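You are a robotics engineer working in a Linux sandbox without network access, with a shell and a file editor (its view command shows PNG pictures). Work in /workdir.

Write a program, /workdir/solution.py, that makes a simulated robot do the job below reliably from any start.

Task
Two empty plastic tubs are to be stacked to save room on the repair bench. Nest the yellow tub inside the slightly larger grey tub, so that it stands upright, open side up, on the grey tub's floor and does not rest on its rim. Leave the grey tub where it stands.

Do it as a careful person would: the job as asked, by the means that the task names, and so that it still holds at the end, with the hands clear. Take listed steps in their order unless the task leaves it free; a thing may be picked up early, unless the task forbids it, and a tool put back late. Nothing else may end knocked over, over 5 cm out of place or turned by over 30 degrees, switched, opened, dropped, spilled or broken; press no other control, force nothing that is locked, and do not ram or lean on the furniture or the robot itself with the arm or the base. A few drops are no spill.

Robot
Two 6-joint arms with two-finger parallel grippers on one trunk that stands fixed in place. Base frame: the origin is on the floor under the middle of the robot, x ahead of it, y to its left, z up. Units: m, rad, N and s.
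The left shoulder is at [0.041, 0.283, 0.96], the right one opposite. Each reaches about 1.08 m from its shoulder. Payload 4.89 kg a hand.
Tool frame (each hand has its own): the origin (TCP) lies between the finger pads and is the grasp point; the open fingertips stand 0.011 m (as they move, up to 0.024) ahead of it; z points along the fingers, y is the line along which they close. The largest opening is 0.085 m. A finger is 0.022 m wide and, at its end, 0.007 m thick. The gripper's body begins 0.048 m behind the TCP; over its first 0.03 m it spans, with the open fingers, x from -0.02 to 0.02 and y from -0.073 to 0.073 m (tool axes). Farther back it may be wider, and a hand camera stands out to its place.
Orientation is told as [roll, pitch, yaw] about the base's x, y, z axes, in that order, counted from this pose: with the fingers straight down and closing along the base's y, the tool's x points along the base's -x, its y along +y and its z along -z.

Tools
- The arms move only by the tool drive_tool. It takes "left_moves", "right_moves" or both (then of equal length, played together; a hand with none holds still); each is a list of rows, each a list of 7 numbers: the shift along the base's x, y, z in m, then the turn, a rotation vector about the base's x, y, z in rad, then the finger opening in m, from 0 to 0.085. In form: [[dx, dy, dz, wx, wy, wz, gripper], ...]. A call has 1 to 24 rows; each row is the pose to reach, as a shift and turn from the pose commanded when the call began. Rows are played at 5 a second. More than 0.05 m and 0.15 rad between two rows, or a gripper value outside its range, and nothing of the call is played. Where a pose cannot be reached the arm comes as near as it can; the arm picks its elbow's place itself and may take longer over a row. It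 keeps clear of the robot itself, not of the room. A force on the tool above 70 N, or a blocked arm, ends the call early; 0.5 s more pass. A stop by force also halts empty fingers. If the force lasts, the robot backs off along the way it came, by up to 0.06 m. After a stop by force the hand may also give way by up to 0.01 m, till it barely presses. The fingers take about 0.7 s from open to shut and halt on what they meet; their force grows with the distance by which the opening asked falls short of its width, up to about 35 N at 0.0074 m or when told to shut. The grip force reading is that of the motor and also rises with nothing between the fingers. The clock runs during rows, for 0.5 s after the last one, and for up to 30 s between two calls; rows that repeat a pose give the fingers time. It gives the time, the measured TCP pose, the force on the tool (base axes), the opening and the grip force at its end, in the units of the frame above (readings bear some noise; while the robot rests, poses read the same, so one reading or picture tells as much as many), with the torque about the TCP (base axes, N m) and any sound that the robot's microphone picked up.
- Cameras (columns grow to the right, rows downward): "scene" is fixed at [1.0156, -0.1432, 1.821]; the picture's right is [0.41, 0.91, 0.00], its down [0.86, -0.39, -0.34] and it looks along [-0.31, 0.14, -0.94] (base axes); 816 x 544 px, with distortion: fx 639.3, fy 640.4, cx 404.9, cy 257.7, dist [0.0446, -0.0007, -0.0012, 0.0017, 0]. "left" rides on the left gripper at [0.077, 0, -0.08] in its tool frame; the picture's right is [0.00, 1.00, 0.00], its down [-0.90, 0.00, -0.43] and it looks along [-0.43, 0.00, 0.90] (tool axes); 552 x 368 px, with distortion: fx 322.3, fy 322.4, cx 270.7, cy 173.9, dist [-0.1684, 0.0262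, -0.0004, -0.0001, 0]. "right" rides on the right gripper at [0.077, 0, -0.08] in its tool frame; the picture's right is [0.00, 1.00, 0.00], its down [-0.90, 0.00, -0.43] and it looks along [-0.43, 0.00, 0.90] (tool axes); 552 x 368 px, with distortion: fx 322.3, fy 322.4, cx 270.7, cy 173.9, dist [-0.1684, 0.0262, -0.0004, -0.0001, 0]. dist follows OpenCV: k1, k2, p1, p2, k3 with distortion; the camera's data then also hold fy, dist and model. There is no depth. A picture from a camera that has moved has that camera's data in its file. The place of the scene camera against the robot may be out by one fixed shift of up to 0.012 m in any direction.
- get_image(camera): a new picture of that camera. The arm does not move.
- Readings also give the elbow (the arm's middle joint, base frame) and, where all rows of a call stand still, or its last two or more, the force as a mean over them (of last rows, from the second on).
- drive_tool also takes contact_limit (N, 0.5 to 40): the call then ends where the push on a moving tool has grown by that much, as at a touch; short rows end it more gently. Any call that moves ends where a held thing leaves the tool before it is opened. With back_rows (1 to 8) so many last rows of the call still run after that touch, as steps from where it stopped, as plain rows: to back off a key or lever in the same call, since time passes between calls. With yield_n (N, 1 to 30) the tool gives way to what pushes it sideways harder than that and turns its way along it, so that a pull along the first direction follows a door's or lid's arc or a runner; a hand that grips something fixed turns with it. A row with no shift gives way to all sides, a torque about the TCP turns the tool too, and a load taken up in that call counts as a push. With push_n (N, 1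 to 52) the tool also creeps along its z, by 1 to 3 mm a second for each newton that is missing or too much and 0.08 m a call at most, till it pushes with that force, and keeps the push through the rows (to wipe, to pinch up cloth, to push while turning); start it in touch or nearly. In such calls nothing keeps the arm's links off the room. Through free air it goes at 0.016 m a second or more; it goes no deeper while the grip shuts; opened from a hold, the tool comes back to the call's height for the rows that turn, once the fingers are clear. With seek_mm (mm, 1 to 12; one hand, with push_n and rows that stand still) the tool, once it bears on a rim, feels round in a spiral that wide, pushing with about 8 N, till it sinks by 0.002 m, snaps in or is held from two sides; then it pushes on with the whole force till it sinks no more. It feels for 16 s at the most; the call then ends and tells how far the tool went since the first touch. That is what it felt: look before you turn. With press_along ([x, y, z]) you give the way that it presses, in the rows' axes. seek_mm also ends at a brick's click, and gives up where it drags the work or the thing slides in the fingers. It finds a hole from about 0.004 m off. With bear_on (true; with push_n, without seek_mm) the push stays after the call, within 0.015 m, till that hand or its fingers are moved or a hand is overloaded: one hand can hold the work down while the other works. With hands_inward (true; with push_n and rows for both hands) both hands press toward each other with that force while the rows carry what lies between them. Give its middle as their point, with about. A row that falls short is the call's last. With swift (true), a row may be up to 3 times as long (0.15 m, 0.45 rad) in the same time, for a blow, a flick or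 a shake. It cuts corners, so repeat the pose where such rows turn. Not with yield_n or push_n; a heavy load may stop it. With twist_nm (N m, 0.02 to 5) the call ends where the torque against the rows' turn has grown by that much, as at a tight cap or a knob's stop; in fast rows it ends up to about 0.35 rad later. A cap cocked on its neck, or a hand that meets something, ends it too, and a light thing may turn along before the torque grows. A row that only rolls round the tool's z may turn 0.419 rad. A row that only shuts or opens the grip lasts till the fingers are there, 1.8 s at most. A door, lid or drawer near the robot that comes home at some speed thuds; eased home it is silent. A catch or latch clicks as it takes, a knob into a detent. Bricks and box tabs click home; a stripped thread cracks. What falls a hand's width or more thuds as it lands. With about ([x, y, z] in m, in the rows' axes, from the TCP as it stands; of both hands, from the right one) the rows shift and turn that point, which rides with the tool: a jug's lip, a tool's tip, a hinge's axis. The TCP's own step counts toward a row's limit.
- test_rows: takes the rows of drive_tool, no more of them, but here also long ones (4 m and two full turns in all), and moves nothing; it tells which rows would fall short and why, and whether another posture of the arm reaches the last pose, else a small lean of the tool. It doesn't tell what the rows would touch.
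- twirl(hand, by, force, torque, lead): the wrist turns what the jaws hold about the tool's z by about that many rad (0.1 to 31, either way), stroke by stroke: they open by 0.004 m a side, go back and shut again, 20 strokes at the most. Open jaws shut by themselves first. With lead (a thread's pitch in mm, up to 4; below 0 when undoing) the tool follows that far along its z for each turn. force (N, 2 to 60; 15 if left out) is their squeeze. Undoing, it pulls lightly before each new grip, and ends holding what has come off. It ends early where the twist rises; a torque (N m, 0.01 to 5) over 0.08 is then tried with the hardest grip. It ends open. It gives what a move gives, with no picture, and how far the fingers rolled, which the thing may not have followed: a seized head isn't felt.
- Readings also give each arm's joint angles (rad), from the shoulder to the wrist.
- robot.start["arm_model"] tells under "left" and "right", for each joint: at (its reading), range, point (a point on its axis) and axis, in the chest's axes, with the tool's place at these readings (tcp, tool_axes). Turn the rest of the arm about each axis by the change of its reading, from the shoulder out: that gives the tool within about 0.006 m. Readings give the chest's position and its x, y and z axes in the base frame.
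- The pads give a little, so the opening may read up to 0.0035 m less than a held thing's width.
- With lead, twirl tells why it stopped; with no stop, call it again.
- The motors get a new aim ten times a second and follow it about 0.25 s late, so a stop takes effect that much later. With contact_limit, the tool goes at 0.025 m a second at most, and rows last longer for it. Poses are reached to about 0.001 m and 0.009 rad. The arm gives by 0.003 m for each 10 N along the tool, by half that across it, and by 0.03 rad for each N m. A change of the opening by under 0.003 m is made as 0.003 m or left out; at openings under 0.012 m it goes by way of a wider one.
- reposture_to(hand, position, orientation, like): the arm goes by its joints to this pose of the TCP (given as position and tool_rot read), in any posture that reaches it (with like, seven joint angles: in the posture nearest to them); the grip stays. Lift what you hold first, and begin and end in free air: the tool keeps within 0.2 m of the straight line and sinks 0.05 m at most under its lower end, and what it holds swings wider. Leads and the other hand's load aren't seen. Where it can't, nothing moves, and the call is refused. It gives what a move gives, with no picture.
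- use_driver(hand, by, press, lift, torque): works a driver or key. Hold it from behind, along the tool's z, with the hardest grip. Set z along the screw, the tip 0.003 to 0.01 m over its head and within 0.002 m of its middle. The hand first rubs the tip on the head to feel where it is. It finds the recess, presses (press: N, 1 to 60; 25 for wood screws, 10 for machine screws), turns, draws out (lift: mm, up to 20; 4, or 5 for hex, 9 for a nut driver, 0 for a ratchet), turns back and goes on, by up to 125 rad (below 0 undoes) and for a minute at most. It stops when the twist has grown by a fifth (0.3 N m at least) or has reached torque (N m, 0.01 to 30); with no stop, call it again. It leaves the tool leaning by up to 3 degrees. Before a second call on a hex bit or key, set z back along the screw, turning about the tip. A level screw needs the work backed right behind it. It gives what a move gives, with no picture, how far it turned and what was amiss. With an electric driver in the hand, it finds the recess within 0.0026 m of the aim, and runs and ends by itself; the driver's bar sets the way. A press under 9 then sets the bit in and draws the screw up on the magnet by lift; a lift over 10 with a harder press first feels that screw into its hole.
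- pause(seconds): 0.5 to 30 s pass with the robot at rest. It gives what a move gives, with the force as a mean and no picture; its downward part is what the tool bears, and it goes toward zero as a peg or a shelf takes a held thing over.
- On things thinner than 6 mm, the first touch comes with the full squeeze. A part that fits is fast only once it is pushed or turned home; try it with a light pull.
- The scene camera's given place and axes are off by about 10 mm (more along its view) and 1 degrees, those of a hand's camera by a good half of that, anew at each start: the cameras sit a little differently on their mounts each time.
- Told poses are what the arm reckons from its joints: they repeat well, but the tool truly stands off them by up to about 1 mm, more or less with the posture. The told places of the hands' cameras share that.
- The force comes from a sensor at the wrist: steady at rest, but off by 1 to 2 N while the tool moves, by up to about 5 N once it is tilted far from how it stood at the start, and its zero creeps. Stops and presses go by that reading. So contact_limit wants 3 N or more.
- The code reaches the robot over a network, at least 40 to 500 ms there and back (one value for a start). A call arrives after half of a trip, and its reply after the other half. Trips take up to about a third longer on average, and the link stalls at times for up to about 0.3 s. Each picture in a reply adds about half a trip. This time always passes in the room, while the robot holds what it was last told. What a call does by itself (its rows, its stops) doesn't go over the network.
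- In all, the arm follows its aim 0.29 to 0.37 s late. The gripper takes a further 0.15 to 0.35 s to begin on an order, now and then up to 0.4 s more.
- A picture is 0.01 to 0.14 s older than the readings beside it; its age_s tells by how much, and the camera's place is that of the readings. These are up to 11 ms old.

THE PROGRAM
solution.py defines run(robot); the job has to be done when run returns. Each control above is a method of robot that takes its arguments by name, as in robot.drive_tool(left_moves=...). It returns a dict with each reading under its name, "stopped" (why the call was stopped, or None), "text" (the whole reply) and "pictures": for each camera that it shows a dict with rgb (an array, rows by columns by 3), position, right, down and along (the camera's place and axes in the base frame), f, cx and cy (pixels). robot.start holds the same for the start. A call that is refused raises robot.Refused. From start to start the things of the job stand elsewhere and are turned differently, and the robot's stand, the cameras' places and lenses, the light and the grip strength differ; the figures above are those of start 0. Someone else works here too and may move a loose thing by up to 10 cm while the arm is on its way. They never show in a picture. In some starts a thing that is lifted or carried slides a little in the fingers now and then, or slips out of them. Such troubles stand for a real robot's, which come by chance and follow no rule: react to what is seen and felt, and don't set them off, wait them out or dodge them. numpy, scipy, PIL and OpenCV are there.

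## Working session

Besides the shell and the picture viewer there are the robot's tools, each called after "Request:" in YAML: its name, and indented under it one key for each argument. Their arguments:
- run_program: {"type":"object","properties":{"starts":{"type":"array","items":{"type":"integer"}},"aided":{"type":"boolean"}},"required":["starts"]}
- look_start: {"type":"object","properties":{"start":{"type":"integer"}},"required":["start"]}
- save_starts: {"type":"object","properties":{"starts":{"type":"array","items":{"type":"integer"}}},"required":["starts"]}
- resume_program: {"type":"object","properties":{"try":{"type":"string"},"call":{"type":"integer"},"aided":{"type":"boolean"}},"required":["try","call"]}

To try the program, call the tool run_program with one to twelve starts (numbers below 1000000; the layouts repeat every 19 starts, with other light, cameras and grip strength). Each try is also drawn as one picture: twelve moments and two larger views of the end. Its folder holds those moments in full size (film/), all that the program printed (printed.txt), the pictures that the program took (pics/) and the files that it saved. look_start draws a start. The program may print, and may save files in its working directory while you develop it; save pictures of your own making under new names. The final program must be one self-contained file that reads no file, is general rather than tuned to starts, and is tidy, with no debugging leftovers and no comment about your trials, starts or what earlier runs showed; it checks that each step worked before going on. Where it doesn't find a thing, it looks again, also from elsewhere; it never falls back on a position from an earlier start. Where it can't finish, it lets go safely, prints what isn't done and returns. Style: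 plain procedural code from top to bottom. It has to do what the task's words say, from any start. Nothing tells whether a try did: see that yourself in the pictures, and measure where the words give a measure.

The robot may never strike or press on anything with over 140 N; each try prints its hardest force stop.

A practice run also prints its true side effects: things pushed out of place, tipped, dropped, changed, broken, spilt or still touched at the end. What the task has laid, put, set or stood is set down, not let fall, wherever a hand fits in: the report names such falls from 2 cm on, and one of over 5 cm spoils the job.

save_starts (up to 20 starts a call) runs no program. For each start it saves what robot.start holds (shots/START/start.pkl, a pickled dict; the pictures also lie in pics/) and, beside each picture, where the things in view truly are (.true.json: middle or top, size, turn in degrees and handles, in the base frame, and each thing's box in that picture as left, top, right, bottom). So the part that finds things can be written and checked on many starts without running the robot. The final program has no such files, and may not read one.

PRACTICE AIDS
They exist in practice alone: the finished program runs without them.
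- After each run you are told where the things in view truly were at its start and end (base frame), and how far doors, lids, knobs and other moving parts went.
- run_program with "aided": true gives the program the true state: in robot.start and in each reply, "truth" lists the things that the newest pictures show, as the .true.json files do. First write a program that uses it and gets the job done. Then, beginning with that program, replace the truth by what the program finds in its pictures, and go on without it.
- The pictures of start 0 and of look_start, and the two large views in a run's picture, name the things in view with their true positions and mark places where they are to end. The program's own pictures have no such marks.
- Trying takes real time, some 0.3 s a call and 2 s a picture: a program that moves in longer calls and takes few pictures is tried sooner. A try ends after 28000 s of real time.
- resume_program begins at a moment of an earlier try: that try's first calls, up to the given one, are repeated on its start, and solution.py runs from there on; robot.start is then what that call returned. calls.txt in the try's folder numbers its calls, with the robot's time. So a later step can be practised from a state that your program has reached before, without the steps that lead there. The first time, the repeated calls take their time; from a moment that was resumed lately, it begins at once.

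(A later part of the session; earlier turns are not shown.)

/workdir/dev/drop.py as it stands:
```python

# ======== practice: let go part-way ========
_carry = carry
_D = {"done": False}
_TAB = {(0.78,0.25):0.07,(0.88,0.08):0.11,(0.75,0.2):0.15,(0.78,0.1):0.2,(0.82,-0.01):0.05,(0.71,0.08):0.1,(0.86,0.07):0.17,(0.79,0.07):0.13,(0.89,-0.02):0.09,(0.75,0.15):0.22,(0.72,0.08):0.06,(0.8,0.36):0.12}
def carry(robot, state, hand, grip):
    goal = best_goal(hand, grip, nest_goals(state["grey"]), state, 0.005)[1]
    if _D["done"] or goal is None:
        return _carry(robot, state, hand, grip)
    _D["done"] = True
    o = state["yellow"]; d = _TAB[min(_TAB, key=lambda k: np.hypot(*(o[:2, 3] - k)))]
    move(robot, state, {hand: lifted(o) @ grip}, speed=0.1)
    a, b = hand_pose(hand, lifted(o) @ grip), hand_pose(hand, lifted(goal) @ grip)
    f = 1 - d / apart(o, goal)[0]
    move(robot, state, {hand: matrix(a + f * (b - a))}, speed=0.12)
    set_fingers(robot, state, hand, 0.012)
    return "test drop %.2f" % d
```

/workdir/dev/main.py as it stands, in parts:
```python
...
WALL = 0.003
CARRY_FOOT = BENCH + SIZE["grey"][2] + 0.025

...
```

Request:
run_program:
  starts: [1,5,6,8,9,10]
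  aided: true

```text
start 1: the program ran to its end; ended at 88 s after 46 calls; force stops 0; side effects: none; picture: runs/006_start1/film.png
truly, at the start (base frame, m): frets tub middle [0.781, 0.252, 0.925], turned 150.0 degrees; scrap tape tub top [0.82, -0.096, 0.883], turned 180.0 degrees; valve tester power switch middle [0.814, 0.545, 0.965], turned to -7.0 degrees (shut -7.0, open 7.0); amplifier valve middle [0.692, 0.596, 0.895], turned -88.0 degrees; valve tester test key middle [0.81, 0.62, 0.963], slid to -0.0 (shut 0.0, open 0.003); amplifier valve middle [0.691, 0.691, 0.895], turned 83.0 degrees; valve tester heater v selector middle [0.808, 0.715, 0.969], turned to 0.0 degrees (shut 0.0, open 150.0); valve tester middle [0.87, 0.64, 0.921], turned -90.0 degrees; scrap tape tub middle [0.82, -0.096, 0.92], turned 180.0 degrees
truly, at the end (base frame, m): frets tub middle [0.82, -0.095, 0.929], turned -180.0 degrees; scrap tape tub top [0.82, -0.095, 0.883], turned 180.0 degrees
truly, parts that move: valve tester power switch turns from -7 (shut) to 7 (open) degrees: -7 at the start, -7 to -7 on the way, -7 at the end; valve tester test key slides from 0 (shut) to 3 (open) mm: -0 at the start, -0 to -0 on the way, -0 at the end; valve tester heater v selector turns from 0 (shut) to 150 (open) degrees: 0 at the start, 0 to 0 on the way, 0 at the end
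[0] LOC0 y34/g32 Y [0.784 0.245 0.927] t0.0 y149.4 ERR [ 3 -7  2] -0.6 tt0 | G [ 0.823 -0.106  0.921] t0.0 y-0.7 ERR [  3 -10   1] -0.7 tt0 | 1.5s
[5] LOC1 y53/g58 Y [0.777 0.253 0.926] t0.0 y149.3 ERR [-4  1  1] -0.7 tt0 | G [ 0.816 -0.099  0.921] t0.0 y-0.3 ERR [-4 -3  1] -0.3 ttNone | 1.2s
   PLAN ('left', array([ 0.108,  0.   ,  0.032,  0.   ,  0.25 , -1.571])) 0.0s
[12] LOC2 y49/g28 Y [0.782 0.252 0.925] t0.0 y149.8 ERR [1 0 0] -0.2 tt0 | G [ 0.821 -0.099  0.92 ] t0.0 y-0.2 ERR [ 1 -3  0] -0.2 tt0 | 1.1s
Looking again: test drop 0.07.
[38] LOC3 y59/g36 Y [ 0.813 -0.08   0.966] t27.0 y-179.4 ERR [ 1 -2  1] 0.6 tt27 | G [ 0.821 -0.097  0.92 ] t0.0 y-0.1 ERR [ 1 -2  0] -0.1 ttNone | 4.5s
   PLAN ('right', array([0.108, 0.   , 0.032, 0.   , 0.   , 1.571])) 0.0s
[51] LOC4 y44/g28 Y [ 0.812 -0.079  0.966] t26.7 y-180.0 ERR [ 0 -1  1] 0.0 tt27 | G [ 0.821 -0.097  0.92 ] t0.0 y0.1 ERR [ 1 -2  0] 0.1 tt0 | 4.5s
[64] LOC5 held y33/g23 Y [ 0.811 -0.08   1.059] t26.2 y-179.7 ERR [-1 -3  1] 0.3 tt26 | G [ 0.821 -0.097  0.92 ] t0.0 y-0.4 ERR [ 1 -2  0] -0.4 tt0 | 0.9s
[68] LOC6 held y36/g26 Y [ 0.821 -0.097  1.025] t1.7 y179.2 ERR [ 0 -2  1] -0.8 tt1 | G [ 0.82  -0.097  0.92 ] t0.0 y-0.3 ERR [ 0 -2  0] -0.3 tt0 | 1.1s
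   MOVE! {'right': ([0.711, -0.094, 0.947, 0.037, 0.018, -1.564], [0.7106, -0.0941, 0.9703], 0.0031, [-0.1, -0.4, -0.3])} stopped in row 12 (right hand): the force on the tool changed by as mu
[86] LOC7 y56/g57 Y [ 0.821 -0.096  0.929] t0.0 y-179.7 ERR [ 1 -1  0] 0.3 tt0 | G [ 0.82  -0.096  0.92 ] t0.0 y-0.2 ERR [ 0 -1  0] -0.2 ttNone | 1.3s
Done: the yellow tub stands on the grey tub's floor.

start 5: the program ran to its end; ended at 43 s after 22 calls; force stops 0; side effects: none; picture: runs/006_start5/film.png
truly, at the start (base frame, m): frets tub middle [0.879, 0.081, 0.925], turned 137.0 degrees; scrap tape tub top [0.82, -0.247, 0.883], turned 180.0 degrees; scrap tape tub middle [0.82, -0.247, 0.92], turned 180.0 degrees
truly, at the end (base frame, m): frets tub middle [0.82, -0.254, 0.929], turned -178.0 degrees; scrap tape tub top [0.819, -0.246, 0.883], turned 180.0 degrees; valve tester power switch middle [0.814, 0.545, 0.965], turned to -7.0 degrees (shut -7.0, open 7.0)
truly, parts that move: valve tester power switch turns from -7 (shut) to 7 (open) degrees: -7 at the start, -7 to -7 on the way, -7 at the end; polish spray trigger turns from 0 (shut) to 20 (open) degrees: -0 at the start, -0 to -0 on the way, -0 at the end
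[0] LOC0 y31/g19 Y [0.877 0.079 0.924] t0.0 y137.0 ERR [-2 -2 -1] -0.0 tt0 | G [ 0.822 -0.25   0.92 ] t0.0 y0.2 ERR [ 2 -3  0] 0.2 tt0 | 1.6s
[5] LOC1 y57/g47 Y [0.882 0.079 0.924] t0.0 y137.0 ERR [ 3 -2 -1] -0.0 tt0 | G [ 0.823 -0.25   0.92 ] t0.0 y0.1 ERR [ 3 -3  0] 0.1 ttNone | 1.3s
   PLAN ('right', array([ 0.108,  0.   ,  0.032, -0.   ,  0.44 ,  1.571])) 0.0s
[16] LOC2 y41/g26 Y [0.882 0.079 0.924] t0.0 y137.3 ERR [ 3 -2 -1] 0.3 tt0 | G [ 0.823 -0.25   0.92 ] t0.0 y-0.0 ERR [ 3 -3  0] -0.0 tt0 | 1.1s
Looking again: test drop 0.11.
[42] LOC3 y50/g45 Y [ 0.821 -0.257  0.931] t0.0 y-178.2 ERR [ 1 -3  2] -0.2 tt0 | G [ 0.821 -0.25   0.92 ] t0.0 y-0.3 ERR [ 2 -4  0] -0.3 ttNone | 1.3s
Done: the yellow tub stands on the grey tub's floor.

start 6: the program ran to its end; ended at 76 s after 43 calls; force stops 0; side effects: none; picture: runs/006_start6/film.png
truly, at the start (base frame, m): frets tub middle [0.748, 0.201, 0.925], turned -86.0 degrees; scrap tape tub top [0.687, -0.12, 0.883], turned 180.0 degrees; scrap tape tub middle [0.687, -0.12, 0.92], turned 180.0 degrees
truly, at the end (base frame, m): frets tub middle [0.687, -0.121, 0.929], turned 0.0 degrees; scrap tape tub top [0.687, -0.121, 0.883], turned 180.0 degrees
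truly, parts that move: valve tester power switch turns from -7 (shut) to 7 (open) degrees: -7 at the start, -7 to -7 on the way, -7 at the end; valve tester test key slides from 0 (shut) to 3 (open) mm: -0 at the start, -0 to -0 on the way, -0 at the end; polish spray trigger turns from 0 (shut) to 20 (open) degrees: -0 at the start, -0 to -0 on the way, -0 at the end
[0] LOC0 y41/g28 Y [0.748 0.203 0.925] t0.0 y94.1 ERR [0 2 0] 0.1 tt0 | G [ 0.687 -0.118  0.919] t0.0 y-0.2 ERR [ 0  2 -1] -0.2 tt0 | 1.6s
[5] LOC1 y60/g39 Y [0.749 0.196 0.923] t0.0 y93.7 ERR [ 1 -5 -2] -0.3 tt0 | G [ 0.688 -0.125  0.919] t0.0 y-0.1 ERR [ 1 -5 -1] -0.1 ttNone | 1.2s
   PLAN ('left', array([ 0.108,  0.   ,  0.032,  0.   ,  0.   , -1.571])) 0.0s
[11] LOC2 y49/g25 Y [0.75  0.201 0.924] t0.0 y93.7 ERR [ 2  0 -1] -0.3 tt0 | G [ 0.688 -0.121  0.919] t0.0 y0.0 ERR [ 1 -1 -1] 0.0 tt0 | 1.2s
Looking again: test drop 0.15.
[36] LOC3 y60/g30 Y [0.767 0.1   0.923] t0.0 y171.7 ERR [ 1  0 -2] 0.7 tt0 | G [ 0.689 -0.121  0.919] t0.0 y0.0 ERR [ 2  0 -1] 0.0 ttNone | 0.9s
   PLAN ('left', array([0.108, 0.   , 0.032, 0.   , 0.   , 1.571])) 0.0s
[42] LOC4 y48/g36 Y [0.767 0.099 0.924] t0.0 y171.5 ERR [ 1 -1 -1] 0.5 tt0 | G [ 0.689 -0.121  0.92 ] t0.0 y0.0 ERR [2 0 0] 0.0 tt0 | 1.1s
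[53] LOC5 held y36/g34 Y [0.766 0.1   1.028] t1.6 y172.1 ERR [ 0 -1 -1] 0.1 tt1 | G [ 0.688 -0.122  0.92 ] t0.0 y-0.1 ERR [ 1 -1  0] -0.1 tt0 | 1.0s
[58] LOC6 held y33/g29 Y [ 0.69  -0.121  1.031] t0.5 y179.6 ERR [2 0 0] 0.6 tt1 | G [ 0.688 -0.121  0.92 ] t0.0 y0.0 ERR [1 0 0] 0.0 tt0 | 0.9s
   MOVE! {'left': ([0.579, -0.122, 0.939, 0.017, -0.003, -1.576], [0.578, -0.122, 0.9599], 0.0028, [0.0, -0.8, -2.4])} stopped in row 12 (left hand): the force on the tool changed by as muc
[74] LOC7 y59/g38 Y [ 0.69  -0.122  0.928] t0.0 y179.9 ERR [ 3 -1 -1] -0.1 tt0 | G [ 0.689 -0.121  0.92 ] t0.0 y0.1 ERR [2 0 0] 0.1 ttNone | 1.7s
Done: the yellow tub stands on the grey tub's floor.

start 8: the program ran to its end; ended at 110 s after 70 calls; force stops 0; side effects: none; picture: runs/006_start8/film.png
truly, at the start (base frame, m): frets tub middle [0.784, 0.101, 0.925], turned 39.0 degrees; scrap tape tub top [0.87, -0.225, 0.883], turned 180.0 degrees
truly, at the end (base frame, m): frets tub middle [0.87, -0.236, 0.929], turned 1.0 degrees; scrap tape tub top [0.871, -0.236, 0.883], turned -179.0 degrees
truly, parts that move: valve tester power switch turns from -7 (shut) to 7 (open) degrees: -7 at the start, -7 to -7 on the way, -7 at the end
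ERR [1 3 0] -0.7 tt0 | G [ 0.869 -0.222  0.92 ] t0.0 y-0.4 ERR [-1  3  0] -0.4 ttNone | 1.5s
[5] LOC1 y56/g55 Y [0.785 0.106 0.925] t0.0 y38.8 ERR [1 5 0] -0.2 tt0 | G [ 0.871 -0.222  0.92 ] t0.0 y-0.2 ERR [1 3 0] -0.2 ttNone | 1.2s
   PLAN ('right', array([-0.108,  0.   ,  0.032,  0.   ,  0.   , -1.571])) 0.0s
[11] LOC2 y46/g35 Y [0.786 0.102 0.925] t0.0 y38.8 ERR [2 1 0] -0.2 tt0 | G [ 0.872 -0.224  0.919] t0.0 y-0.2 ERR [ 2  1 -1] -0.2 tt0 | 1.2s
Looking again: test drop 0.20.
[30] LOC3 y58/g39 Y [ 0.812 -0.018  0.97 ] t22.4 y21.9 ERR [2 1 1] -0.1 tt22 | G [ 0.873 -0.226  0.92 ] t0.0 y0.2 ERR [3 1 0] -0.8 ttNone | 4.1s
   PLAN ('left', array([0.   , 0.088, 0.032, 0.   , 0.   , 0.   ])) 0.3s
[40] LOC4 y47/g31 Y [ 0.812 -0.016  0.97 ] t21.9 y21.7 ERR [2 3 1] -0.3 tt22 | G [ 0.872 -0.225  0.92 ] t0.0 y0.1 ERR [2 2 0] -0.9 tt0 | 4.0s
[51] LOC5 held y40/g32 Y [ 0.809 -0.017  1.072] t21.3 y21.2 ERR [2 2 2] 0.2 tt21 | G [ 0.872 -0.225  0.92 ] t0.0 y0.2 ERR [2 2 0] -0.8 tt0 | 1.0s
[55] LOC6 held y39/g28 Y [0.779 0.032 1.029] t1.1 y0.5 ERR [1 2 0] 0.5 tt0 | G [ 0.872 -0.226  0.92 ] t0.0 y0.6 ERR [2 1 0] -0.4 tt0 | 1.0s
   MOVE! {'left': ([0.783, 0.117, 0.937, -0.025, -0.011, -0.006], [0.7826, 0.1176, 0.9583], 0.0027, [-0.6, -0.3, -1.2])} stopped in row 12 (left hand): the force on the tool changed by as muc
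[69] LOC7 y58/g56 Y [0.78  0.031 0.924] t0.0 y0.1 ERR [ 1  3 -1] 0.1 tt0 | G [ 0.872 -0.225  0.92 ] t0.0 y0.6 ERR [2 2 0] -0.4 ttNone | 1.2s
   PLAN ('right', array([-0.108,  0.   ,  0.032,  0.   ,  0.   ,  1.571])) 0.0s
[74] LOC8 y46/g31 Y [0.779 0.031 0.925] t0.0 y-0.2 ERR [0 3 0] -0.2 tt0 | G [ 0.871 -0.225  0.92 ] t0.0 y0.6 ERR [1 2 0] -0.4 tt0 | 1.3s
[83] LOC9 held y33/g26 Y [0.779 0.029 1.029] t0.9 y-0.7 ERR [0 1 0] -0.7 tt1 | G [ 0.871 -0.225  0.92 ] t0.0 y0.6 ERR [1 2 0] -0.4 tt0 | 0.9s
[88] LOC10 held y26/g32 Y [ 0.871 -0.241  0.978] t38.5 y1.2 ERR [1 3 1] 0.2 tt38 | G [ 0.871 -0.234  0.92 ] t0.0 y1.3 ERR [0 2 0] 0.3 tt0 | 4.5s
[95] LOC11 held y32/g27 Y [ 0.869 -0.233  1.032] t1.9 y0.7 ERR [-1  3  0] 0.7 tt1 | G [ 0.871 -0.233  0.92 ] t0.0 y1.2 ERR [0 3 0] 0.2 tt0 | 1.0s
   MOVE! {'right': ([0.76, -0.17, 0.959, -0.037, 0.658, 1.576], [0.7601, -0.17, 0.982], 0.0033, [-3.2, 2.9, -0.7])} stopped in row 12 (right hand): the force on the tool changed by as mu
[110] LOC12 y60/g52 Y [ 0.872 -0.234  0.927] t0.0 y1.0 ERR [ 2  2 -2] -0.0 tt0 | G [ 0.872 -0.234  0.92 ] t0.0 y1.2 ERR [1 2 0] 0.2 ttNone | 1.1s
Done: the yellow tub stands on the grey tub's floor.

start 9: the program ran to its end; ended at 37 s after 20 calls; force stops 0; side effects: none; picture: runs/006_start9/film.png
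truly, at the start (base frame, m): frets tub middle [0.824, -0.01, 0.925], turned 173.0 degrees; scrap tape tub top [0.87, -0.289, 0.883], turned 180.0 degrees
truly, at the end (base frame, m): frets tub middle [0.866, -0.296, 0.929], turned 178.0 degrees; scrap tape tub top [0.87, -0.289, 0.883], turned 180.0 degrees
[0] LOC0 y34/g25 Y [ 0.823 -0.006  0.924] t0.0 y-6.8 ERR [-1  4 -1] 0.2 tt0 | G [ 0.868 -0.285  0.921] t0.0 y-0.2 ERR [-2  4  1] -0.2 ttNone | 1.5s
[5] LOC1 y55/g58 Y [ 0.826 -0.009  0.923] t0.0 y-6.4 ERR [ 2  1 -2] 0.6 tt0 | G [ 0.872 -0.288  0.92 ] t0.0 y-0.1 ERR [2 1 0] -0.1 ttNone | 1.3s
   PLAN ('right', array([-0.108,  0.   ,  0.032,  0.   ,  0.   , -1.571])) 0.0s
[13] LOC2 y43/g33 Y [ 0.826 -0.013  0.924] t0.0 y-6.1 ERR [ 2 -3 -1] 0.9 tt0 | G [ 0.871 -0.292  0.921] t0.0 y0.1 ERR [ 1 -3  1] 0.1 tt0 | 1.2s
Looking again: test drop 0.05.
[36] LOC3 y58/g52 Y [ 0.866 -0.299  0.928] t0.0 y-1.7 ERR [ 0 -3 -1] 0.3 tt0 | G [ 0.87  -0.293  0.92 ] t0.0 y-0.2 ERR [ 0 -4  0] -0.2 ttNone | 1.2s
Done: the yellow tub stands on the grey tub's floor.

start 10: the program ran to its end; ended at 31 s after 20 calls; force stops 0; side effects: none; picture: runs/006_start10/film.png
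truly, at the start (base frame, m): frets tub middle [0.708, 0.078, 0.925], turned 2.0 degrees; scrap tape tub top [0.68, -0.17, 0.883], turned -180.0 degrees; scrap tape tub middle [0.68, -0.17, 0.92], turned -180.0 degrees
truly, at the end (base frame, m): frets tub middle [0.673, -0.176, 0.929], turned -4.0 degrees; scrap tape tub top [0.679, -0.169, 0.883], turned 180.0 degrees
truly, parts that move: valve tester power switch turns from -7 (shut) to 7 (open) degrees: -7 at the start, -7 to -7 on the way, -7 at the end
[0] LOC0 y42/g23 Y [0.706 0.075 0.927] t0.0 y2.3 ERR [-2 -3  2] 0.3 tt0 | G [ 0.678 -0.173  0.921] t0.0 y0.1 ERR [-2 -3  1] 0.1 tt0 | 1.6s
[5] LOC1 y60/g31 Y [0.708 0.078 0.924] t0.0 y2.2 ERR [ 0  0 -1] 0.2 tt0 | G [ 0.681 -0.172  0.92 ] t0.0 y0.1 ERR [ 1 -2  0] 0.1 ttNone | 1.2s
   PLAN ('left', array([-0.108,  0.   ,  0.032,  0.   ,  0.   , -1.571])) 0.0s
[10] LOC2 y44/g31 Y [0.709 0.075 0.925] t0.0 y2.5 ERR [ 1 -3  0] 0.5 tt0 | G [ 0.682 -0.173  0.921] t0.0 y0.1 ERR [ 2 -3  1] 0.1 tt0 | 1.2s
Looking again: test drop 0.10.
[30] LOC3 y50/g30 Y [ 0.674 -0.178  0.929] t0.0 y-3.3 ERR [ 1 -2  0] 0.7 tt0 | G [ 0.679 -0.171  0.921] t0.0 y-0.1 ERR [ 0 -2  1] -0.1 ttNone | 1.1s
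Done: the yellow tub stands on the grey tub's floor.
```

```bash
cd /workdir/dev && python show.py 006_start8:9 006_start8:10 006_start8:11 | cut -c1-150; tail -32 ../runs/006_start8/calls.txt | cut -c1-260; ls ../runs/006_start8 ../runs/006_start8/film
```

```text
006_start8:9 H Y33 G26 [0 1 0] yaw -0.7 tilt 0.9/1 [1 2 0] yaw -0.4 0.9s y34/0.004 y33/0.005 g25/0.000 g26/0.001 g25/0.000 g25/0.000
006_start8:10 H Y26 G32 [1 3 1] yaw 0.2 tilt 38.5/38 [0 2 0] yaw 0.3 4.0s y16/0.066 y17/0.065 y27/0.010 y11/0.097 y9/0.091 y25/0.040 y27/0.009 y15/0.0
006_start8:11 H Y32 G27 [-1  3  0] yaw 0.7 tilt 1.9/1 [0 3 0] yaw 0.2 1.0s y32/0.001 y32/0.001 g27/0.000 g26/0.000 g27/0.000 g27/0.000
39 65.5 s drive_tool
40 68.9 s drive_tool
41 68.9 s get_image
42 69.1 s get_image
43 69.2 s get_image
44 74.0 s drive_tool
45 74.1 s get_image
46 74.2 s get_image
47 74.3 s get_image
48 76.6 s drive_tool
49 79.3 s drive_tool
50 80.8 s drive_tool
51 82.8 s drive_tool
52 82.8 s get_image
53 82.9 s get_image
54 83.0 s get_image
55 88.0 s drive_tool
56 88.1 s get_image
57 88.2 s get_image
58 88.3 s get_image
59 94.9 s drive_tool
60 94.9 s get_image
61 95.0 s get_image
62 95.2 s get_image
63 98.0 s drive_tool
64 103.1 s drive_tool
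65 104.6 s drive_tool
66 106.1 s drive_tool
67 109.8 s drive_tool
68 109.8 s get_image
69 110.0 s get_image
70 110.0 s get_image
../runs/006_start8:
calls.txt
film
film.png
log.pkl
pics
printed.txt
solution.py

../runs/006_start8/film:
00_0s.png
01_11s.png
02_21s.png
03_40s.png
04_45s.png
05_55s.png
06_69s.png
07_74s.png
08_83s.png
09_95s.png
10_103s.png
11_110s.png
```

View /tmp/s.png

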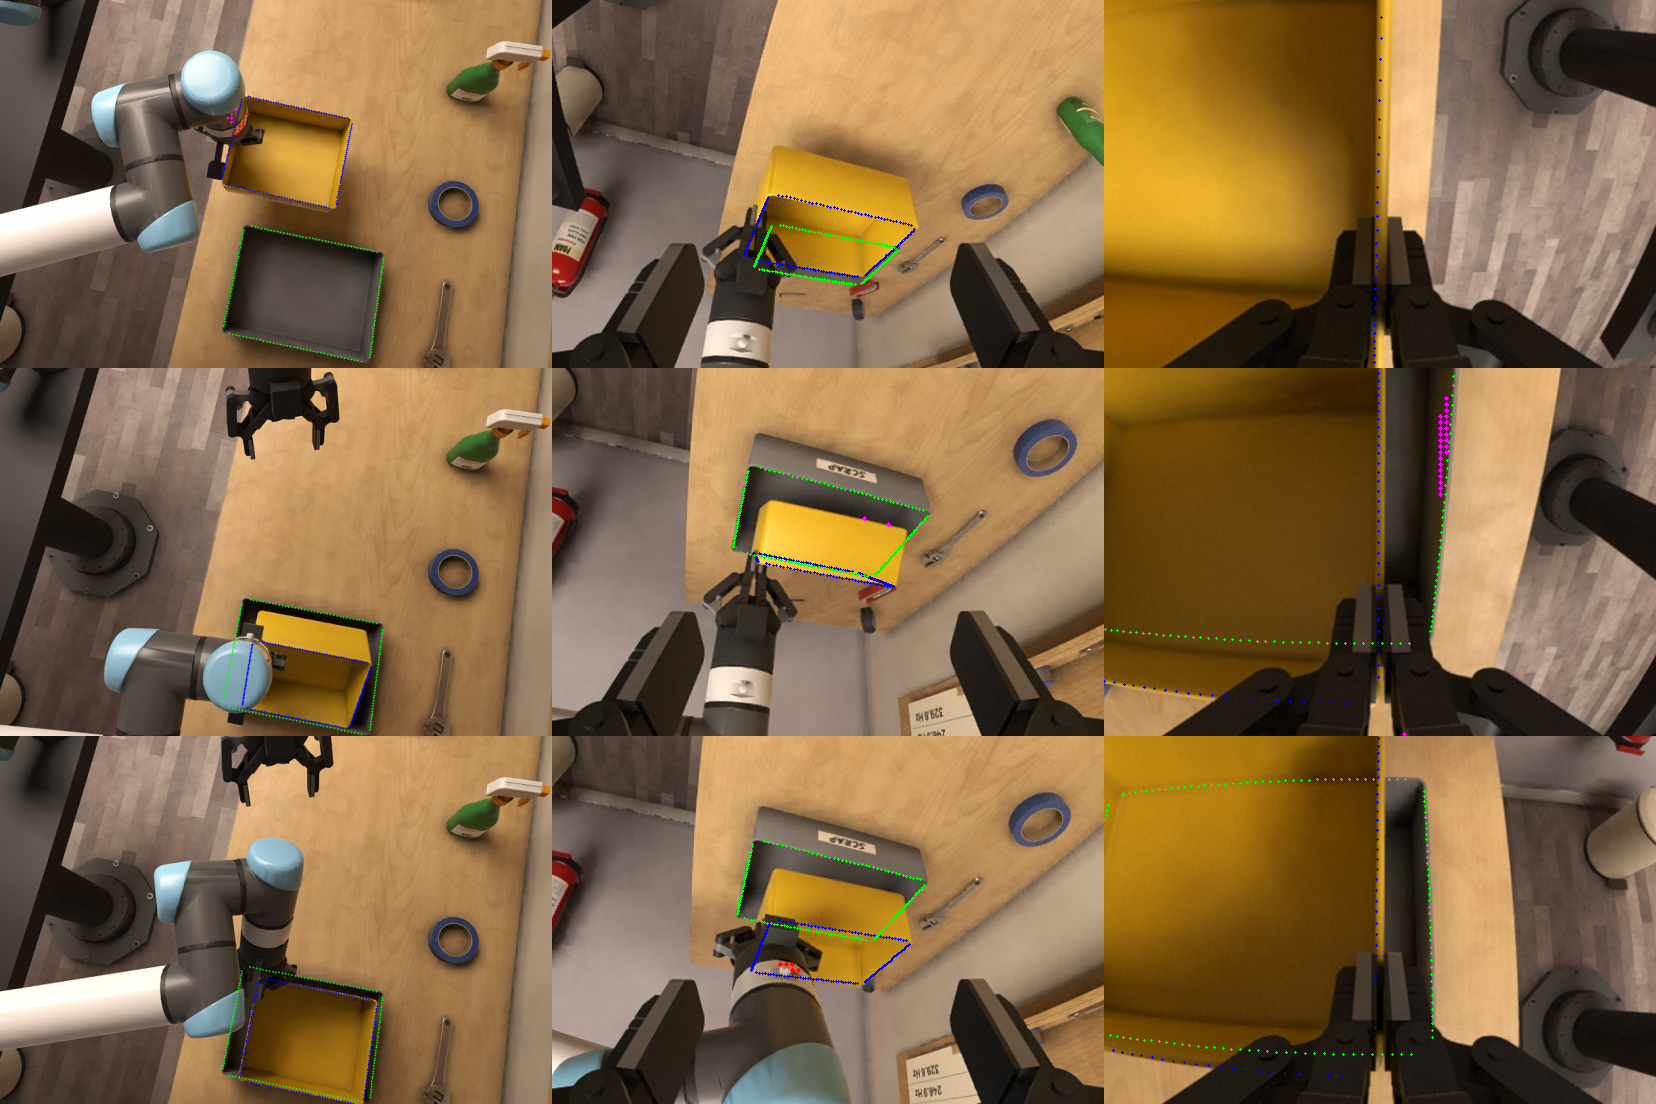

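```bash
cd /workdir/dev && sed -i 's/CARRY_FOOT = BENCH + SIZE\["grey"\]\[2\] + 0.025/CARRY_FOOT = BENCH + SIZE["grey"][2] + 0.035/' main.py && grep -n "^CARRY_FOOT" main.py && cat main.py wrap.py drop.py > ../solution.py
```

```text
25:CARRY_FOOT = BENCH + SIZE["grey"][2] + 0.035
```

Request:
run_program:
  starts: [12,14,15,16,17,18]
  aided: true

```text
start 12: the program ran to its end; ended at 109 s after 60 calls; force stops 0; side effects: none; picture: runs/007_start12/film.png
truly, at the start (base frame, m): frets tub middle [0.855, 0.068, 0.925], turned -36.0 degrees; scrap tape tub top [0.783, -0.22, 0.883], turned 180.0 degrees; scrap tape tub middle [0.783, -0.22, 0.92], turned 180.0 degrees; valve tester power switch middle [0.814, 0.495, 0.965], turned to -7.0 degrees (shut -7.0, open 7.0); amplifier valve middle [0.692, 0.546, 0.895], turned -88.0 degrees
truly, at the end (base frame, m): frets tub middle [0.783, -0.222, 0.929], turned -1.0 degrees; scrap tape tub top [0.783, -0.222, 0.883], turned 179.0 degrees
truly, parts that move: valve tester power switch turns from -7 (shut) to 7 (open) degrees: -7 at the start, -7 to -7 on the way, -7 at the end; valve tester test key slides from 0 (shut) to 3 (open) mm: -0 at the start, -0 to -0 on the way, -0 at the end; polish spray trigger turns from 0 (shut) to 20 (open) degrees: -0 at the start, -0 to -0 on the way, -0 at the end
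[0] LOC0 y32/g40 Y [0.851 0.066 0.922] t0.0 y144.0 ERR [-4 -2 -3] 0.0 tt0 | G [ 0.78  -0.222  0.918] t0.0 y0.0 ERR [-3 -2 -2] 0.0 tt0 | 1.4s
[4] LOC1 y59/g55 Y [0.859 0.064 0.921] t0.0 y144.5 ERR [ 4 -4 -4] 0.5 tt0 | G [ 0.788 -0.223  0.917] t0.0 y0.1 ERR [ 5 -3 -3] 0.1 ttNone | 1.3s
   PLAN ('left', array([ 0.108,  0.   ,  0.032,  0.   ,  0.44 , -1.571])) 0.0s
[13] LOC2 y45/g27 Y [0.858 0.069 0.921] t0.0 y144.1 ERR [ 3  1 -4] 0.1 tt0 | G [ 0.786 -0.22   0.919] t0.0 y0.3 ERR [ 3  0 -1] 0.3 tt0 | 1.2s
Looking again: test drop 0.17.
[36] LOC3 y58/g43 Y [ 0.871 -0.015  0.958] t28.0 y-179.8 ERR [ 4 -2 -3] 0.2 tt27 | G [ 0.788 -0.222  0.919] t0.0 y-0.1 ERR [ 5  0 -1] -0.1 ttNone | 4.2s
   PLAN ('left', array([0.108, 0.   , 0.032, 0.   , 0.   , 1.571])) 0.5s
[45] LOC4 y45/g40 Y [ 0.868 -0.014  0.959] t26.9 y179.9 ERR [ 1 -1 -2] -0.1 tt27 | G [ 0.785 -0.223  0.919] t0.0 y-0.5 ERR [ 2 -1 -1] -0.5 tt0 | 4.9s
   MOVE! {'left': ([0.76, 0.0, 1.108, -0.02, -0.469, -1.564], [0.7598, 0.001, 1.0804], 0.0, [-1.0, 1.0, -0.1])} stopped in row 5 (left hand): the held thing left the tool; the comman
Looking again: the tub slipped out of the fingers.
[64] LOC5 y58/g45 Y [ 0.868 -0.022  0.922] t0.0 y179.3 ERR [ 3 -1 -3] 0.3 tt0 | G [ 0.786 -0.223  0.918] t0.0 y-0.7 ERR [ 3 -1 -2] 0.3 ttNone | 1.4s
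   PLAN ('right', array([0.108, 0.   , 0.032, 0.   , 0.   , 1.571])) 0.0s
[73] LOC6 y43/g35 Y [ 0.867 -0.023  0.923] t0.0 y179.1 ERR [ 2 -2 -2] 0.1 tt0 | G [ 0.784 -0.223  0.919] t0.0 y-0.2 ERR [ 1 -1 -1] 0.8 tt0 | 1.2s
[83] LOC7 held y34/g23 Y [ 0.868 -0.023  1.033] t1.8 y179.3 ERR [ 2 -1 -2] 0.3 tt1 | G [ 0.786 -0.224  0.92 ] t0.0 y-0.5 ERR [ 3 -2  0] 0.5 tt0 | 1.4s
[89] LOC8 held y38/g24 Y [ 0.785 -0.224  1.038] t0.4 y179.8 ERR [ 2 -2 -2] 0.8 tt0 | G [ 0.785 -0.225  0.92 ] t0.0 y-0.7 ERR [ 2 -3  0] 0.3 tt0 | 1.1s
   MOVE! {'right': ([0.674, -0.221, 0.945, 0.016, 0.005, -1.59], [0.6735, -0.2211, 0.9643], 0.0031, [0.6, -0.4, -2.5])} stopped in row 13 (right hand): the force on the tool changed by as mu
[108] LOC9 y56/g54 Y [ 0.786 -0.223  0.928] t0.0 y179.2 ERR [ 3 -1 -1] 0.2 tt0 | G [ 0.785 -0.223  0.919] t0.0 y-0.5 ERR [ 2 -1 -1] 0.5 ttNone | 1.4s
Done: the yellow tub stands on the grey tub's floor.

start 14: the program ran to its end; ended at 122 s after 66 calls; force stops 0; side effects: none; picture: runs/007_start14/film.png
truly, at the start (base frame, m): frets tub middle [0.79, 0.068, 0.925], turned 175.0 degrees; scrap tape tub top [0.87, -0.162, 0.883], turned 180.0 degrees
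truly, at the end (base frame, m): frets tub middle [0.872, -0.167, 0.929], turned -179.0 degrees; scrap tape tub top [0.871, -0.166, 0.883], turned -179.0 degrees
truly, parts that move: polish spray trigger turns from 0 (shut) to 20 (open) degrees: -0 at the start, -0 to -0 on the way, -0 at the end
[0] LOC0 y44/g27 Y [0.791 0.059 0.926] t0.0 y175.1 ERR [ 1 -9  1] 0.1 tt0 | G [ 0.871 -0.171  0.921] t0.0 y-0.3 ERR [ 1 -9  1] -0.3 ttNone | 1.5s
[5] LOC1 y55/g53 Y [0.789 0.069 0.925] t0.0 y175.5 ERR [-1  1  0] 0.5 tt0 | G [ 0.87  -0.161  0.92 ] t0.0 y-0.0 ERR [0 1 0] -0.0 ttNone | 1.2s
   PLAN ('right', array([ 0.108,  0.   ,  0.032,  0.   ,  0.   , -1.571])) 0.0s
[11] LOC2 y42/g37 Y [0.789 0.069 0.926] t0.0 y175.1 ERR [-1  1  1] 0.1 tt0 | G [ 0.869 -0.161  0.92 ] t0.0 y0.0 ERR [-1  1  0] 0.0 tt0 | 1.1s
Looking again: test drop 0.13.
[32] LOC3 y58/g41 Y [0.794 0.042 0.969] t22.9 y-161.6 ERR [0 0 1] -0.6 tt22 | G [ 0.87  -0.166  0.92 ] t0.0 y0.5 ERR [-1 -1  0] -0.5 ttNone | 4.5s
   PLAN ('left', array([-0.   , -0.088,  0.032,  0.   ,  0.   ,  3.142])) 0.2s
[43] LOC4 y46/g31 Y [0.794 0.041 0.969] t22.5 y-161.7 ERR [ 0 -1  1] -0.7 tt22 | G [ 0.871 -0.167  0.92 ] t0.0 y0.4 ERR [ 0 -2  0] -0.6 tt0 | 4.3s
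[56] LOC5 held y40/g33 Y [0.794 0.039 1.082] t21.7 y-161.4 ERR [ 1 -1  1] 0.6 tt22 | G [ 0.871 -0.167  0.92 ] t0.0 y0.6 ERR [ 0 -1  0] -0.4 tt0 | 1.0s
[61] LOC6 held y39/g31 Y [0.78  0.091 1.039] t0.2 y179.6 ERR [ 0 -2 -1] -0.4 tt0 | G [ 0.871 -0.167  0.92 ] t0.0 y0.7 ERR [ 0 -1  0] -0.3 tt0 | 1.0s
   MOVE! {'left': ([0.781, 0.18, 0.938, -0.012, 0.001, 0.001], [0.781, 0.1807, 0.9574], 0.0027, [0.2, 0.4, -1.4])} stopped in row 13 (left hand): the force on the tool changed by as muc
[78] LOC7 y57/g58 Y [0.78  0.091 0.924] t0.0 y179.9 ERR [-1 -1 -1] -0.1 tt0 | G [ 0.871 -0.168  0.92 ] t0.0 y0.5 ERR [ 0 -2  0] -0.5 ttNone | 1.3s
   PLAN ('right', array([0.108, 0.   , 0.032, 0.   , 0.   , 1.571])) 0.0s
[87] LOC8 y44/g31 Y [0.782 0.091 0.925] t0.0 y-179.9 ERR [ 1 -1  0] 0.1 tt0 | G [ 0.872 -0.166  0.92 ] t0.0 y0.3 ERR [1 0 0] -0.7 tt0 | 1.2s
[97] LOC9 held y35/g25 Y [0.78  0.092 1.04 ] t2.0 y179.4 ERR [-1  0  1] -0.6 tt1 | G [ 0.872 -0.166  0.92 ] t0.0 y0.4 ERR [1 0 0] -0.6 tt0 | 1.0s
[103] LOC10 held y35/g25 Y [ 0.871 -0.166  1.039] t0.3 y179.7 ERR [-1  1  1] -1.3 tt1 | G [ 0.871 -0.166  0.92 ] t0.0 y0.5 ERR [0 0 0] -0.5 tt0 | 1.0s
   MOVE! {'right': ([0.763, -0.17, 0.937, 0.033, -0.015, -1.543], [0.7624, -0.1698, 0.9613], 0.0027, [-0.8, -0.1, -1.0])} stopped in row 13 (right hand): the force on the tool changed by as mu
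[121] LOC11 y59/g53 Y [ 0.873 -0.168  0.928] t0.0 y-178.8 ERR [ 1 -1 -1] 0.2 tt0 | G [ 0.872 -0.167  0.921] t0.0 y0.8 ERR [ 1 -1  1] -0.2 ttNone | 1.2s
Done: the yellow tub stands on the grey tub's floor.

start 15: the program ran to its end; ended at 67 s after 43 calls; force stops 0; side effects: none; picture: runs/007_start15/film.png
truly, at the start (base frame, m): frets tub middle [0.888, -0.023, 0.925], turned -102.0 degrees; scrap tape tub top [0.82, -0.278, 0.883], turned 180.0 degrees; scrap tape tub middle [0.82, -0.278, 0.92], turned 180.0 degrees
truly, at the end (base frame, m): frets tub middle [0.82, -0.279, 0.929], turned 180.0 degrees; scrap tape tub top [0.82, -0.278, 0.883], turned 180.0 degrees
truly, parts that move: valve tester power switch turns from -7 (shut) to 7 (open) degrees: -7 at the start, -7 to -7 on the way, -7 at the end; polish spray trigger turns from 0 (shut) to 20 (open) degrees: -0 at the start, -0 to -0 on the way, -0 at the end
[0] LOC0 y27/g27 Y [ 0.89  -0.023  0.923] t0.0 y78.5 ERR [ 2  0 -2] 0.5 tt0 | G [ 0.819 -0.276  0.92 ] t0.0 y0.1 ERR [-1  2  0] 0.1 tt0 | 1.4s
[4] LOC1 y60/g44 Y [ 0.89  -0.029  0.922] t0.0 y78.6 ERR [ 2 -6 -3] 0.6 tt0 | G [ 0.822 -0.284  0.919] t0.0 y0.0 ERR [ 2 -6 -1] 0.0 ttNone | 1.2s
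   PLAN ('right', array([-0.108,  0.   ,  0.032,  0.   ,  0.25 ,  1.571])) 0.0s
[11] LOC2 y41/g33 Y [ 0.889 -0.023  0.924] t0.0 y78.7 ERR [ 1  0 -1] 0.7 tt0 | G [ 0.821 -0.278  0.92 ] t0.0 y0.3 ERR [1 0 0] 0.3 tt0 | 1.3s
Looking again: test drop 0.09.
[31] LOC3 y56/g31 Y [ 0.86  -0.181  1.004] t0.7 y28.0 ERR [ 2 -1 -1] 0.0 tt0 | G [ 0.821 -0.28   0.92 ] t0.0 y0.3 ERR [ 1 -2  0] 0.3 ttNone | 4.1s
   PLAN ('right', array([-0.108,  0.   ,  0.032,  0.   ,  0.   ,  1.571])) 0.0s
[38] LOC4 y40/g24 Y [ 0.859 -0.178  1.005] t0.7 y27.9 ERR [1 2 0] -0.1 tt0 | G [ 0.821 -0.277  0.92 ] t0.0 y0.4 ERR [1 1 0] 0.4 tt0 | 4.9s
[50] LOC5 held y33/g23 Y [ 0.859 -0.179  1.039] t1.4 y27.6 ERR [ 1  1 -2] -0.4 tt1 | G [ 0.821 -0.278  0.92 ] t0.0 y0.0 ERR [1 0 0] 0.0 tt0 | 1.1s
[54] LOC6 held y35/g22 Y [ 0.823 -0.278  1.039] t0.4 y0.3 ERR [ 2  0 -1] 0.3 tt0 | G [ 0.821 -0.279  0.919] t0.0 y0.0 ERR [ 1 -1 -1] 0.0 tt0 | 1.1s
   MOVE! {'right': ([0.711, -0.278, 0.941, -0.013, -0.005, 1.573], [0.7106, -0.2775, 0.9609], 0.0028, [-0.7, 0.0, -0.9])} stopped in row 13 (right hand): the force on the tool changed by as mu
[67] LOC7 y60/g50 Y [ 0.821 -0.28   0.927] t0.0 y-0.3 ERR [ 1 -1 -2] -0.3 tt0 | G [ 0.821 -0.28   0.919] t0.0 y-0.1 ERR [ 1 -2 -1] -0.1 ttNone | 1.3s
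Done: the yellow tub stands on the grey tub's floor.

start 16: the program ran to its end; ended at 75 s after 47 calls; force stops 0; side effects: none; picture: runs/007_start16/film.png
truly, at the start (base frame, m): frets tub middle [0.751, 0.153, 0.925], turned -155.0 degrees; scrap tape tub top [0.82, -0.238, 0.883], turned 180.0 degrees; scrap tape tub middle [0.82, -0.238, 0.92], turned 180.0 degrees; valve tester power switch middle [0.814, 0.545, 0.965], turned to -7.0 degrees (shut -7.0, open 7.0)
truly, at the end (base frame, m): frets tub middle [0.819, -0.243, 0.929], turned -179.0 degrees; scrap tape tub top [0.82, -0.242, 0.883], turned -179.0 degrees
truly, parts that move: valve tester power switch turns from -7 (shut) to 7 (open) degrees: -7 at the start, -7 to -7 on the way, -7 at the end
[0] LOC0 y43/g27 Y [0.752 0.15  0.925] t0.0 y24.4 ERR [ 1 -3  0] -0.6 tt0 | G [ 0.82  -0.245  0.922] t0.0 y-0.1 ERR [ 0 -7  2] -0.1 tt0 | 1.4s
[5] LOC1 y51/g60 Y [0.757 0.149 0.925] t0.0 y24.4 ERR [ 6 -4  0] -0.6 tt0 | G [ 0.825 -0.246  0.922] t0.0 y-0.2 ERR [ 5 -8  2] -0.2 ttNone | 1.2s
   PLAN ('right', array([-0.108,  0.   ,  0.032,  0.   ,  0.   , -1.571])) 0.0s
[12] LOC2 y43/g33 Y [0.753 0.147 0.923] t0.0 y24.7 ERR [ 2 -6 -2] -0.3 tt0 | G [ 0.82  -0.247  0.92 ] t0.0 y-0.1 ERR [ 0 -9  0] -0.1 tt0 | 1.2s
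Looking again: test drop 0.22.
[33] LOC3 y58/g49 Y [ 0.754 -0.019  0.925] t0.0 y13.8 ERR [ 1 -7  0] -0.2 tt0 | G [ 0.82 -0.25  0.92] t0.0 y0.3 ERR [ 0 -8  0] -0.7 ttNone | 1.2s
   PLAN ('right', array([-0.108,  0.   ,  0.032,  0.   ,  0.   , -1.571])) 0.0s
[40] LOC4 y46/g40 Y [ 0.754 -0.019  0.924] t0.0 y13.6 ERR [ 1 -7 -1] -0.4 tt0 | G [ 0.819 -0.249  0.92 ] t0.0 y0.4 ERR [-1 -7  0] -0.6 tt0 | 1.3s
[50] LOC5 held y38/g24 Y [ 0.753 -0.019  1.04 ] t1.8 y13.4 ERR [ 0 -6  1] -0.6 tt1 | G [ 0.818 -0.25   0.92 ] t0.0 y0.7 ERR [-2 -8  0] -0.3 tt0 | 1.0s
[55] LOC6 held y39/g26 Y [ 0.819 -0.247  1.031] t0.6 y1.1 ERR [ 0 -4  1] 0.1 tt0 | G [ 0.818 -0.248  0.92 ] t0.0 y0.3 ERR [-2 -6  0] -0.7 tt0 | 1.0s
[58] LOC7 held y40/g27 Y [ 0.818 -0.247  1.041] t0.3 y0.1 ERR [ 0 -4  2] 0.1 tt0 | G [ 0.819 -0.248  0.92 ] t0.0 y0.3 ERR [-1 -6  0] -0.7 tt0 | 1.0s
   MOVE! {'right': ([0.71, -0.251, 0.944, 0.011, 0.008, -1.56], [0.7104, -0.2503, 0.9674], 0.0029, [-0.3, 0.5, -1.1])} stopped in row 13 (right hand): the force on the tool changed by as mu
[74] LOC8 y59/g55 Y [ 0.819 -0.248  0.929] t0.0 y0.5 ERR [ 0 -5  0] -0.5 tt0 | G [ 0.819 -0.247  0.92 ] t0.0 y0.5 ERR [-1 -5  0] -0.5 ttNone | 1.3s
Done: the yellow tub stands on the grey tub's floor.

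start 17: the program ran to its end; ended at 75 s after 43 calls; force stops 0; side effects: none; picture: runs/007_start17/film.png
truly, at the start (base frame, m): frets tub middle [0.722, 0.08, 0.925], turned 67.0 degrees; scrap tape tub top [0.692, -0.22, 0.883], turned 180.0 degrees; scrap tape tub middle [0.692, -0.22, 0.92], turned 180.0 degrees; amplifier valve middle [0.692, 0.546, 0.895], turned -88.0 degrees
truly, at the end (base frame, m): frets tub middle [0.691, -0.221, 0.929], turned 0.0 degrees; scrap tape tub top [0.692, -0.219, 0.883], turned 180.0 degrees
truly, parts that move: valve tester test key slides from 0 (shut) to 3 (open) mm: -0 at the start, -0 to -0 on the way, -0 at the end
[0] LOC0 y46/g27 Y [0.719 0.076 0.924] t0.0 y-113.2 ERR [-3 -4 -1] -0.2 tt0 | G [ 0.689 -0.225  0.92 ] t0.0 y0.2 ERR [-3 -5  0] 0.2 tt0 | 1.6s
[5] LOC1 y58/g41 Y [0.721 0.078 0.922] t0.0 y-112.8 ERR [-1 -2 -3] 0.2 tt0 | G [ 0.691 -0.225  0.92 ] t0.0 y0.1 ERR [-1 -5  0] 0.1 ttNone | 1.2s
   PLAN ('right', array([0.108, 0.   , 0.032, 0.   , 0.   , 1.571])) 0.0s
[11] LOC2 y42/g39 Y [0.721 0.078 0.922] t0.0 y-113.0 ERR [-1 -2 -3] 0.0 tt0 | G [ 0.691 -0.224  0.919] t0.0 y-0.2 ERR [-1 -4 -1] -0.2 tt0 | 1.2s
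Looking again: test drop 0.06.
[34] LOC3 y59/g31 Y [ 0.722 -0.195  0.969] t28.1 y-179.4 ERR [ 1 -4  2] 0.6 tt29 | G [ 0.692 -0.223  0.92 ] t0.0 y0.1 ERR [ 0 -4  0] 0.1 ttNone | 4.3s
   PLAN ('right', array([-0.108,  0.   ,  0.032,  0.   ,  0.   , -1.571])) 0.0s
[42] LOC4 y42/g29 Y [ 0.72  -0.192  0.968] t28.4 y-179.7 ERR [-1 -1  1] 0.3 tt29 | G [ 0.691 -0.221  0.92 ] t0.0 y-0.7 ERR [-1 -2  0] -0.7 tt0 | 4.4s
[55] LOC5 held y34/g24 Y [ 0.721 -0.191  1.075] t29.1 y179.6 ERR [0 1 1] -0.4 tt29 | G [ 0.691 -0.22   0.919] t0.0 y-0.5 ERR [-1 -1 -1] -0.5 tt0 | 1.3s
[59] LOC6 held y35/g26 Y [ 0.691 -0.218  1.041] t0.5 y179.7 ERR [0 2 2] -0.3 tt0 | G [ 0.691 -0.22   0.92 ] t0.0 y-0.5 ERR [-1 -1  0] -0.5 tt0 | 1.0s
   MOVE! {'right': ([0.799, -0.219, 0.941, 0.003, 0.021, 1.564], [0.7998, -0.2195, 0.9628], 0.0027, [-0.3, 0.2, -1.9])} stopped in row 13 (right hand): the force on the tool changed by as mu
[74] LOC7 y55/g39 Y [ 0.692 -0.223  0.928] t0.0 y179.7 ERR [ 1 -2 -1] -0.3 tt0 | G [ 0.692 -0.221  0.92 ] t0.0 y-0.2 ERR [ 0 -2  0] -0.2 ttNone | 1.8s
Done: the yellow tub stands on the grey tub's floor.

start 18: the program ran to its end; ended at 90 s after 45 calls; force stops 0; side effects: none; picture: runs/007_start18/film.png
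truly, at the start (base frame, m): frets tub middle [0.802, 0.356, 0.925], turned -154.0 degrees; scrap tape tub top [0.706, -0.12, 0.883], turned 180.0 degrees; scrap tape tub middle [0.706, -0.12, 0.92], turned 180.0 degrees
truly, at the end (base frame, m): frets tub middle [0.705, -0.124, 0.929], turned -180.0 degrees; scrap tape tub top [0.705, -0.124, 0.883], turned -180.0 degrees
truly, parts that move: valve tester power switch turns from -7 (shut) to 7 (open) degrees: -7 at the start, -7 to -7 on the way, -7 at the end; valve tester test key slides from 0 (shut) to 3 (open) mm: -0 at the start, -0 to -0 on the way, -0 at the end; valve tester heater v selector turns from 0 (shut) to 150 (open) degrees: 0 at the start, 0 to 0 on the way, 0 at the end; polish spray trigger turns from 0 (shut) to 20 (open) degrees: -0 at the start, -0 to -0 on the way, -0 at the end
[0] LOC0 y31/g14 Y [0.803 0.356 0.924] t0.0 y26.7 ERR [ 1  0 -1] 0.7 tt0 | G [ 0.709 -0.121  0.919] t0.0 y0.2 ERR [ 3 -1 -1] 0.2 tt0 | 1.5s
[5] LOC1 y59/g34 Y [0.801 0.354 0.924] t0.0 y26.5 ERR [-1 -2 -1] 0.5 tt0 | G [ 0.707 -0.125  0.921] t0.0 y0.1 ERR [ 1 -5  1] 0.1 ttNone | 1.1s
   PLAN ('left', array([-0.108,  0.   ,  0.032,  0.   ,  0.   ,  1.571])) 0.0s
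[16] LOC2 y43/g15 Y [0.804 0.355 0.924] t0.0 y26.6 ERR [ 2 -1 -1] 0.6 tt0 | G [ 0.709 -0.124  0.92 ] t0.0 y0.2 ERR [ 3 -4  0] 0.2 tt0 | 1.2s
   MOVE! {'left': ([0.627, -0.018, 1.072, -0.0, -0.0, 1.688], [0.6474, 0.0642, 1.0715], 0.0027, [-0.3, 0.7, -2.9])} 
Looking again: test drop 0.12.
[44] LOC3 y56/g23 Y [0.726 0.101 0.924] t0.0 y9.2 ERR [ 0 -2 -1] 0.2 tt0 | G [ 0.707 -0.127  0.92 ] t0.0 y0.4 ERR [ 2 -3  0] 0.4 ttNone | 1.4s
   PLAN ('left', array([-0.108,  0.   ,  0.032,  0.   ,  0.   , -1.571])) 0.0s
[52] LOC4 y45/g34 Y [0.728 0.101 0.924] t0.0 y9.2 ERR [ 2 -2 -1] 0.2 tt0 | G [ 0.708 -0.126  0.921] t0.0 y0.4 ERR [ 3 -2  1] 0.4 tt0 | 1.2s
[64] LOC5 held y35/g33 Y [0.726 0.102 1.042] t3.5 y10.4 ERR [ 0 -1  2] 1.4 tt1 | G [ 0.706 -0.126  0.92 ] t0.0 y0.5 ERR [ 1 -2  0] 0.5 tt0 | 1.4s
[70] LOC6 held y35/g23 Y [ 0.706 -0.125  1.039] t1.2 y0.0 ERR [-1 -1  2] 1.0 tt3 | G [ 0.704 -0.126  0.92 ] t0.0 y0.9 ERR [-1 -2  0] 0.9 tt0 | 1.0s
   MOVE! {'left': ([0.596, -0.127, 0.935, 0.037, -0.01, -1.566], [0.5951, -0.1259, 0.9606], 0.0027, [0.1, -0.1, -1.9])} stopped in row 13 (left hand): the force on the tool changed by as muc
[87] LOC7 y60/g32 Y [ 0.706 -0.126  0.928] t0.0 y0.4 ERR [ 1 -2 -1] 0.4 tt0 | G [ 0.706 -0.125  0.92 ] t0.0 y0.4 ERR [ 1 -1  0] 0.4 ttNone | 1.7s
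Done: the yellow tub stands on the grey tub's floor.
```

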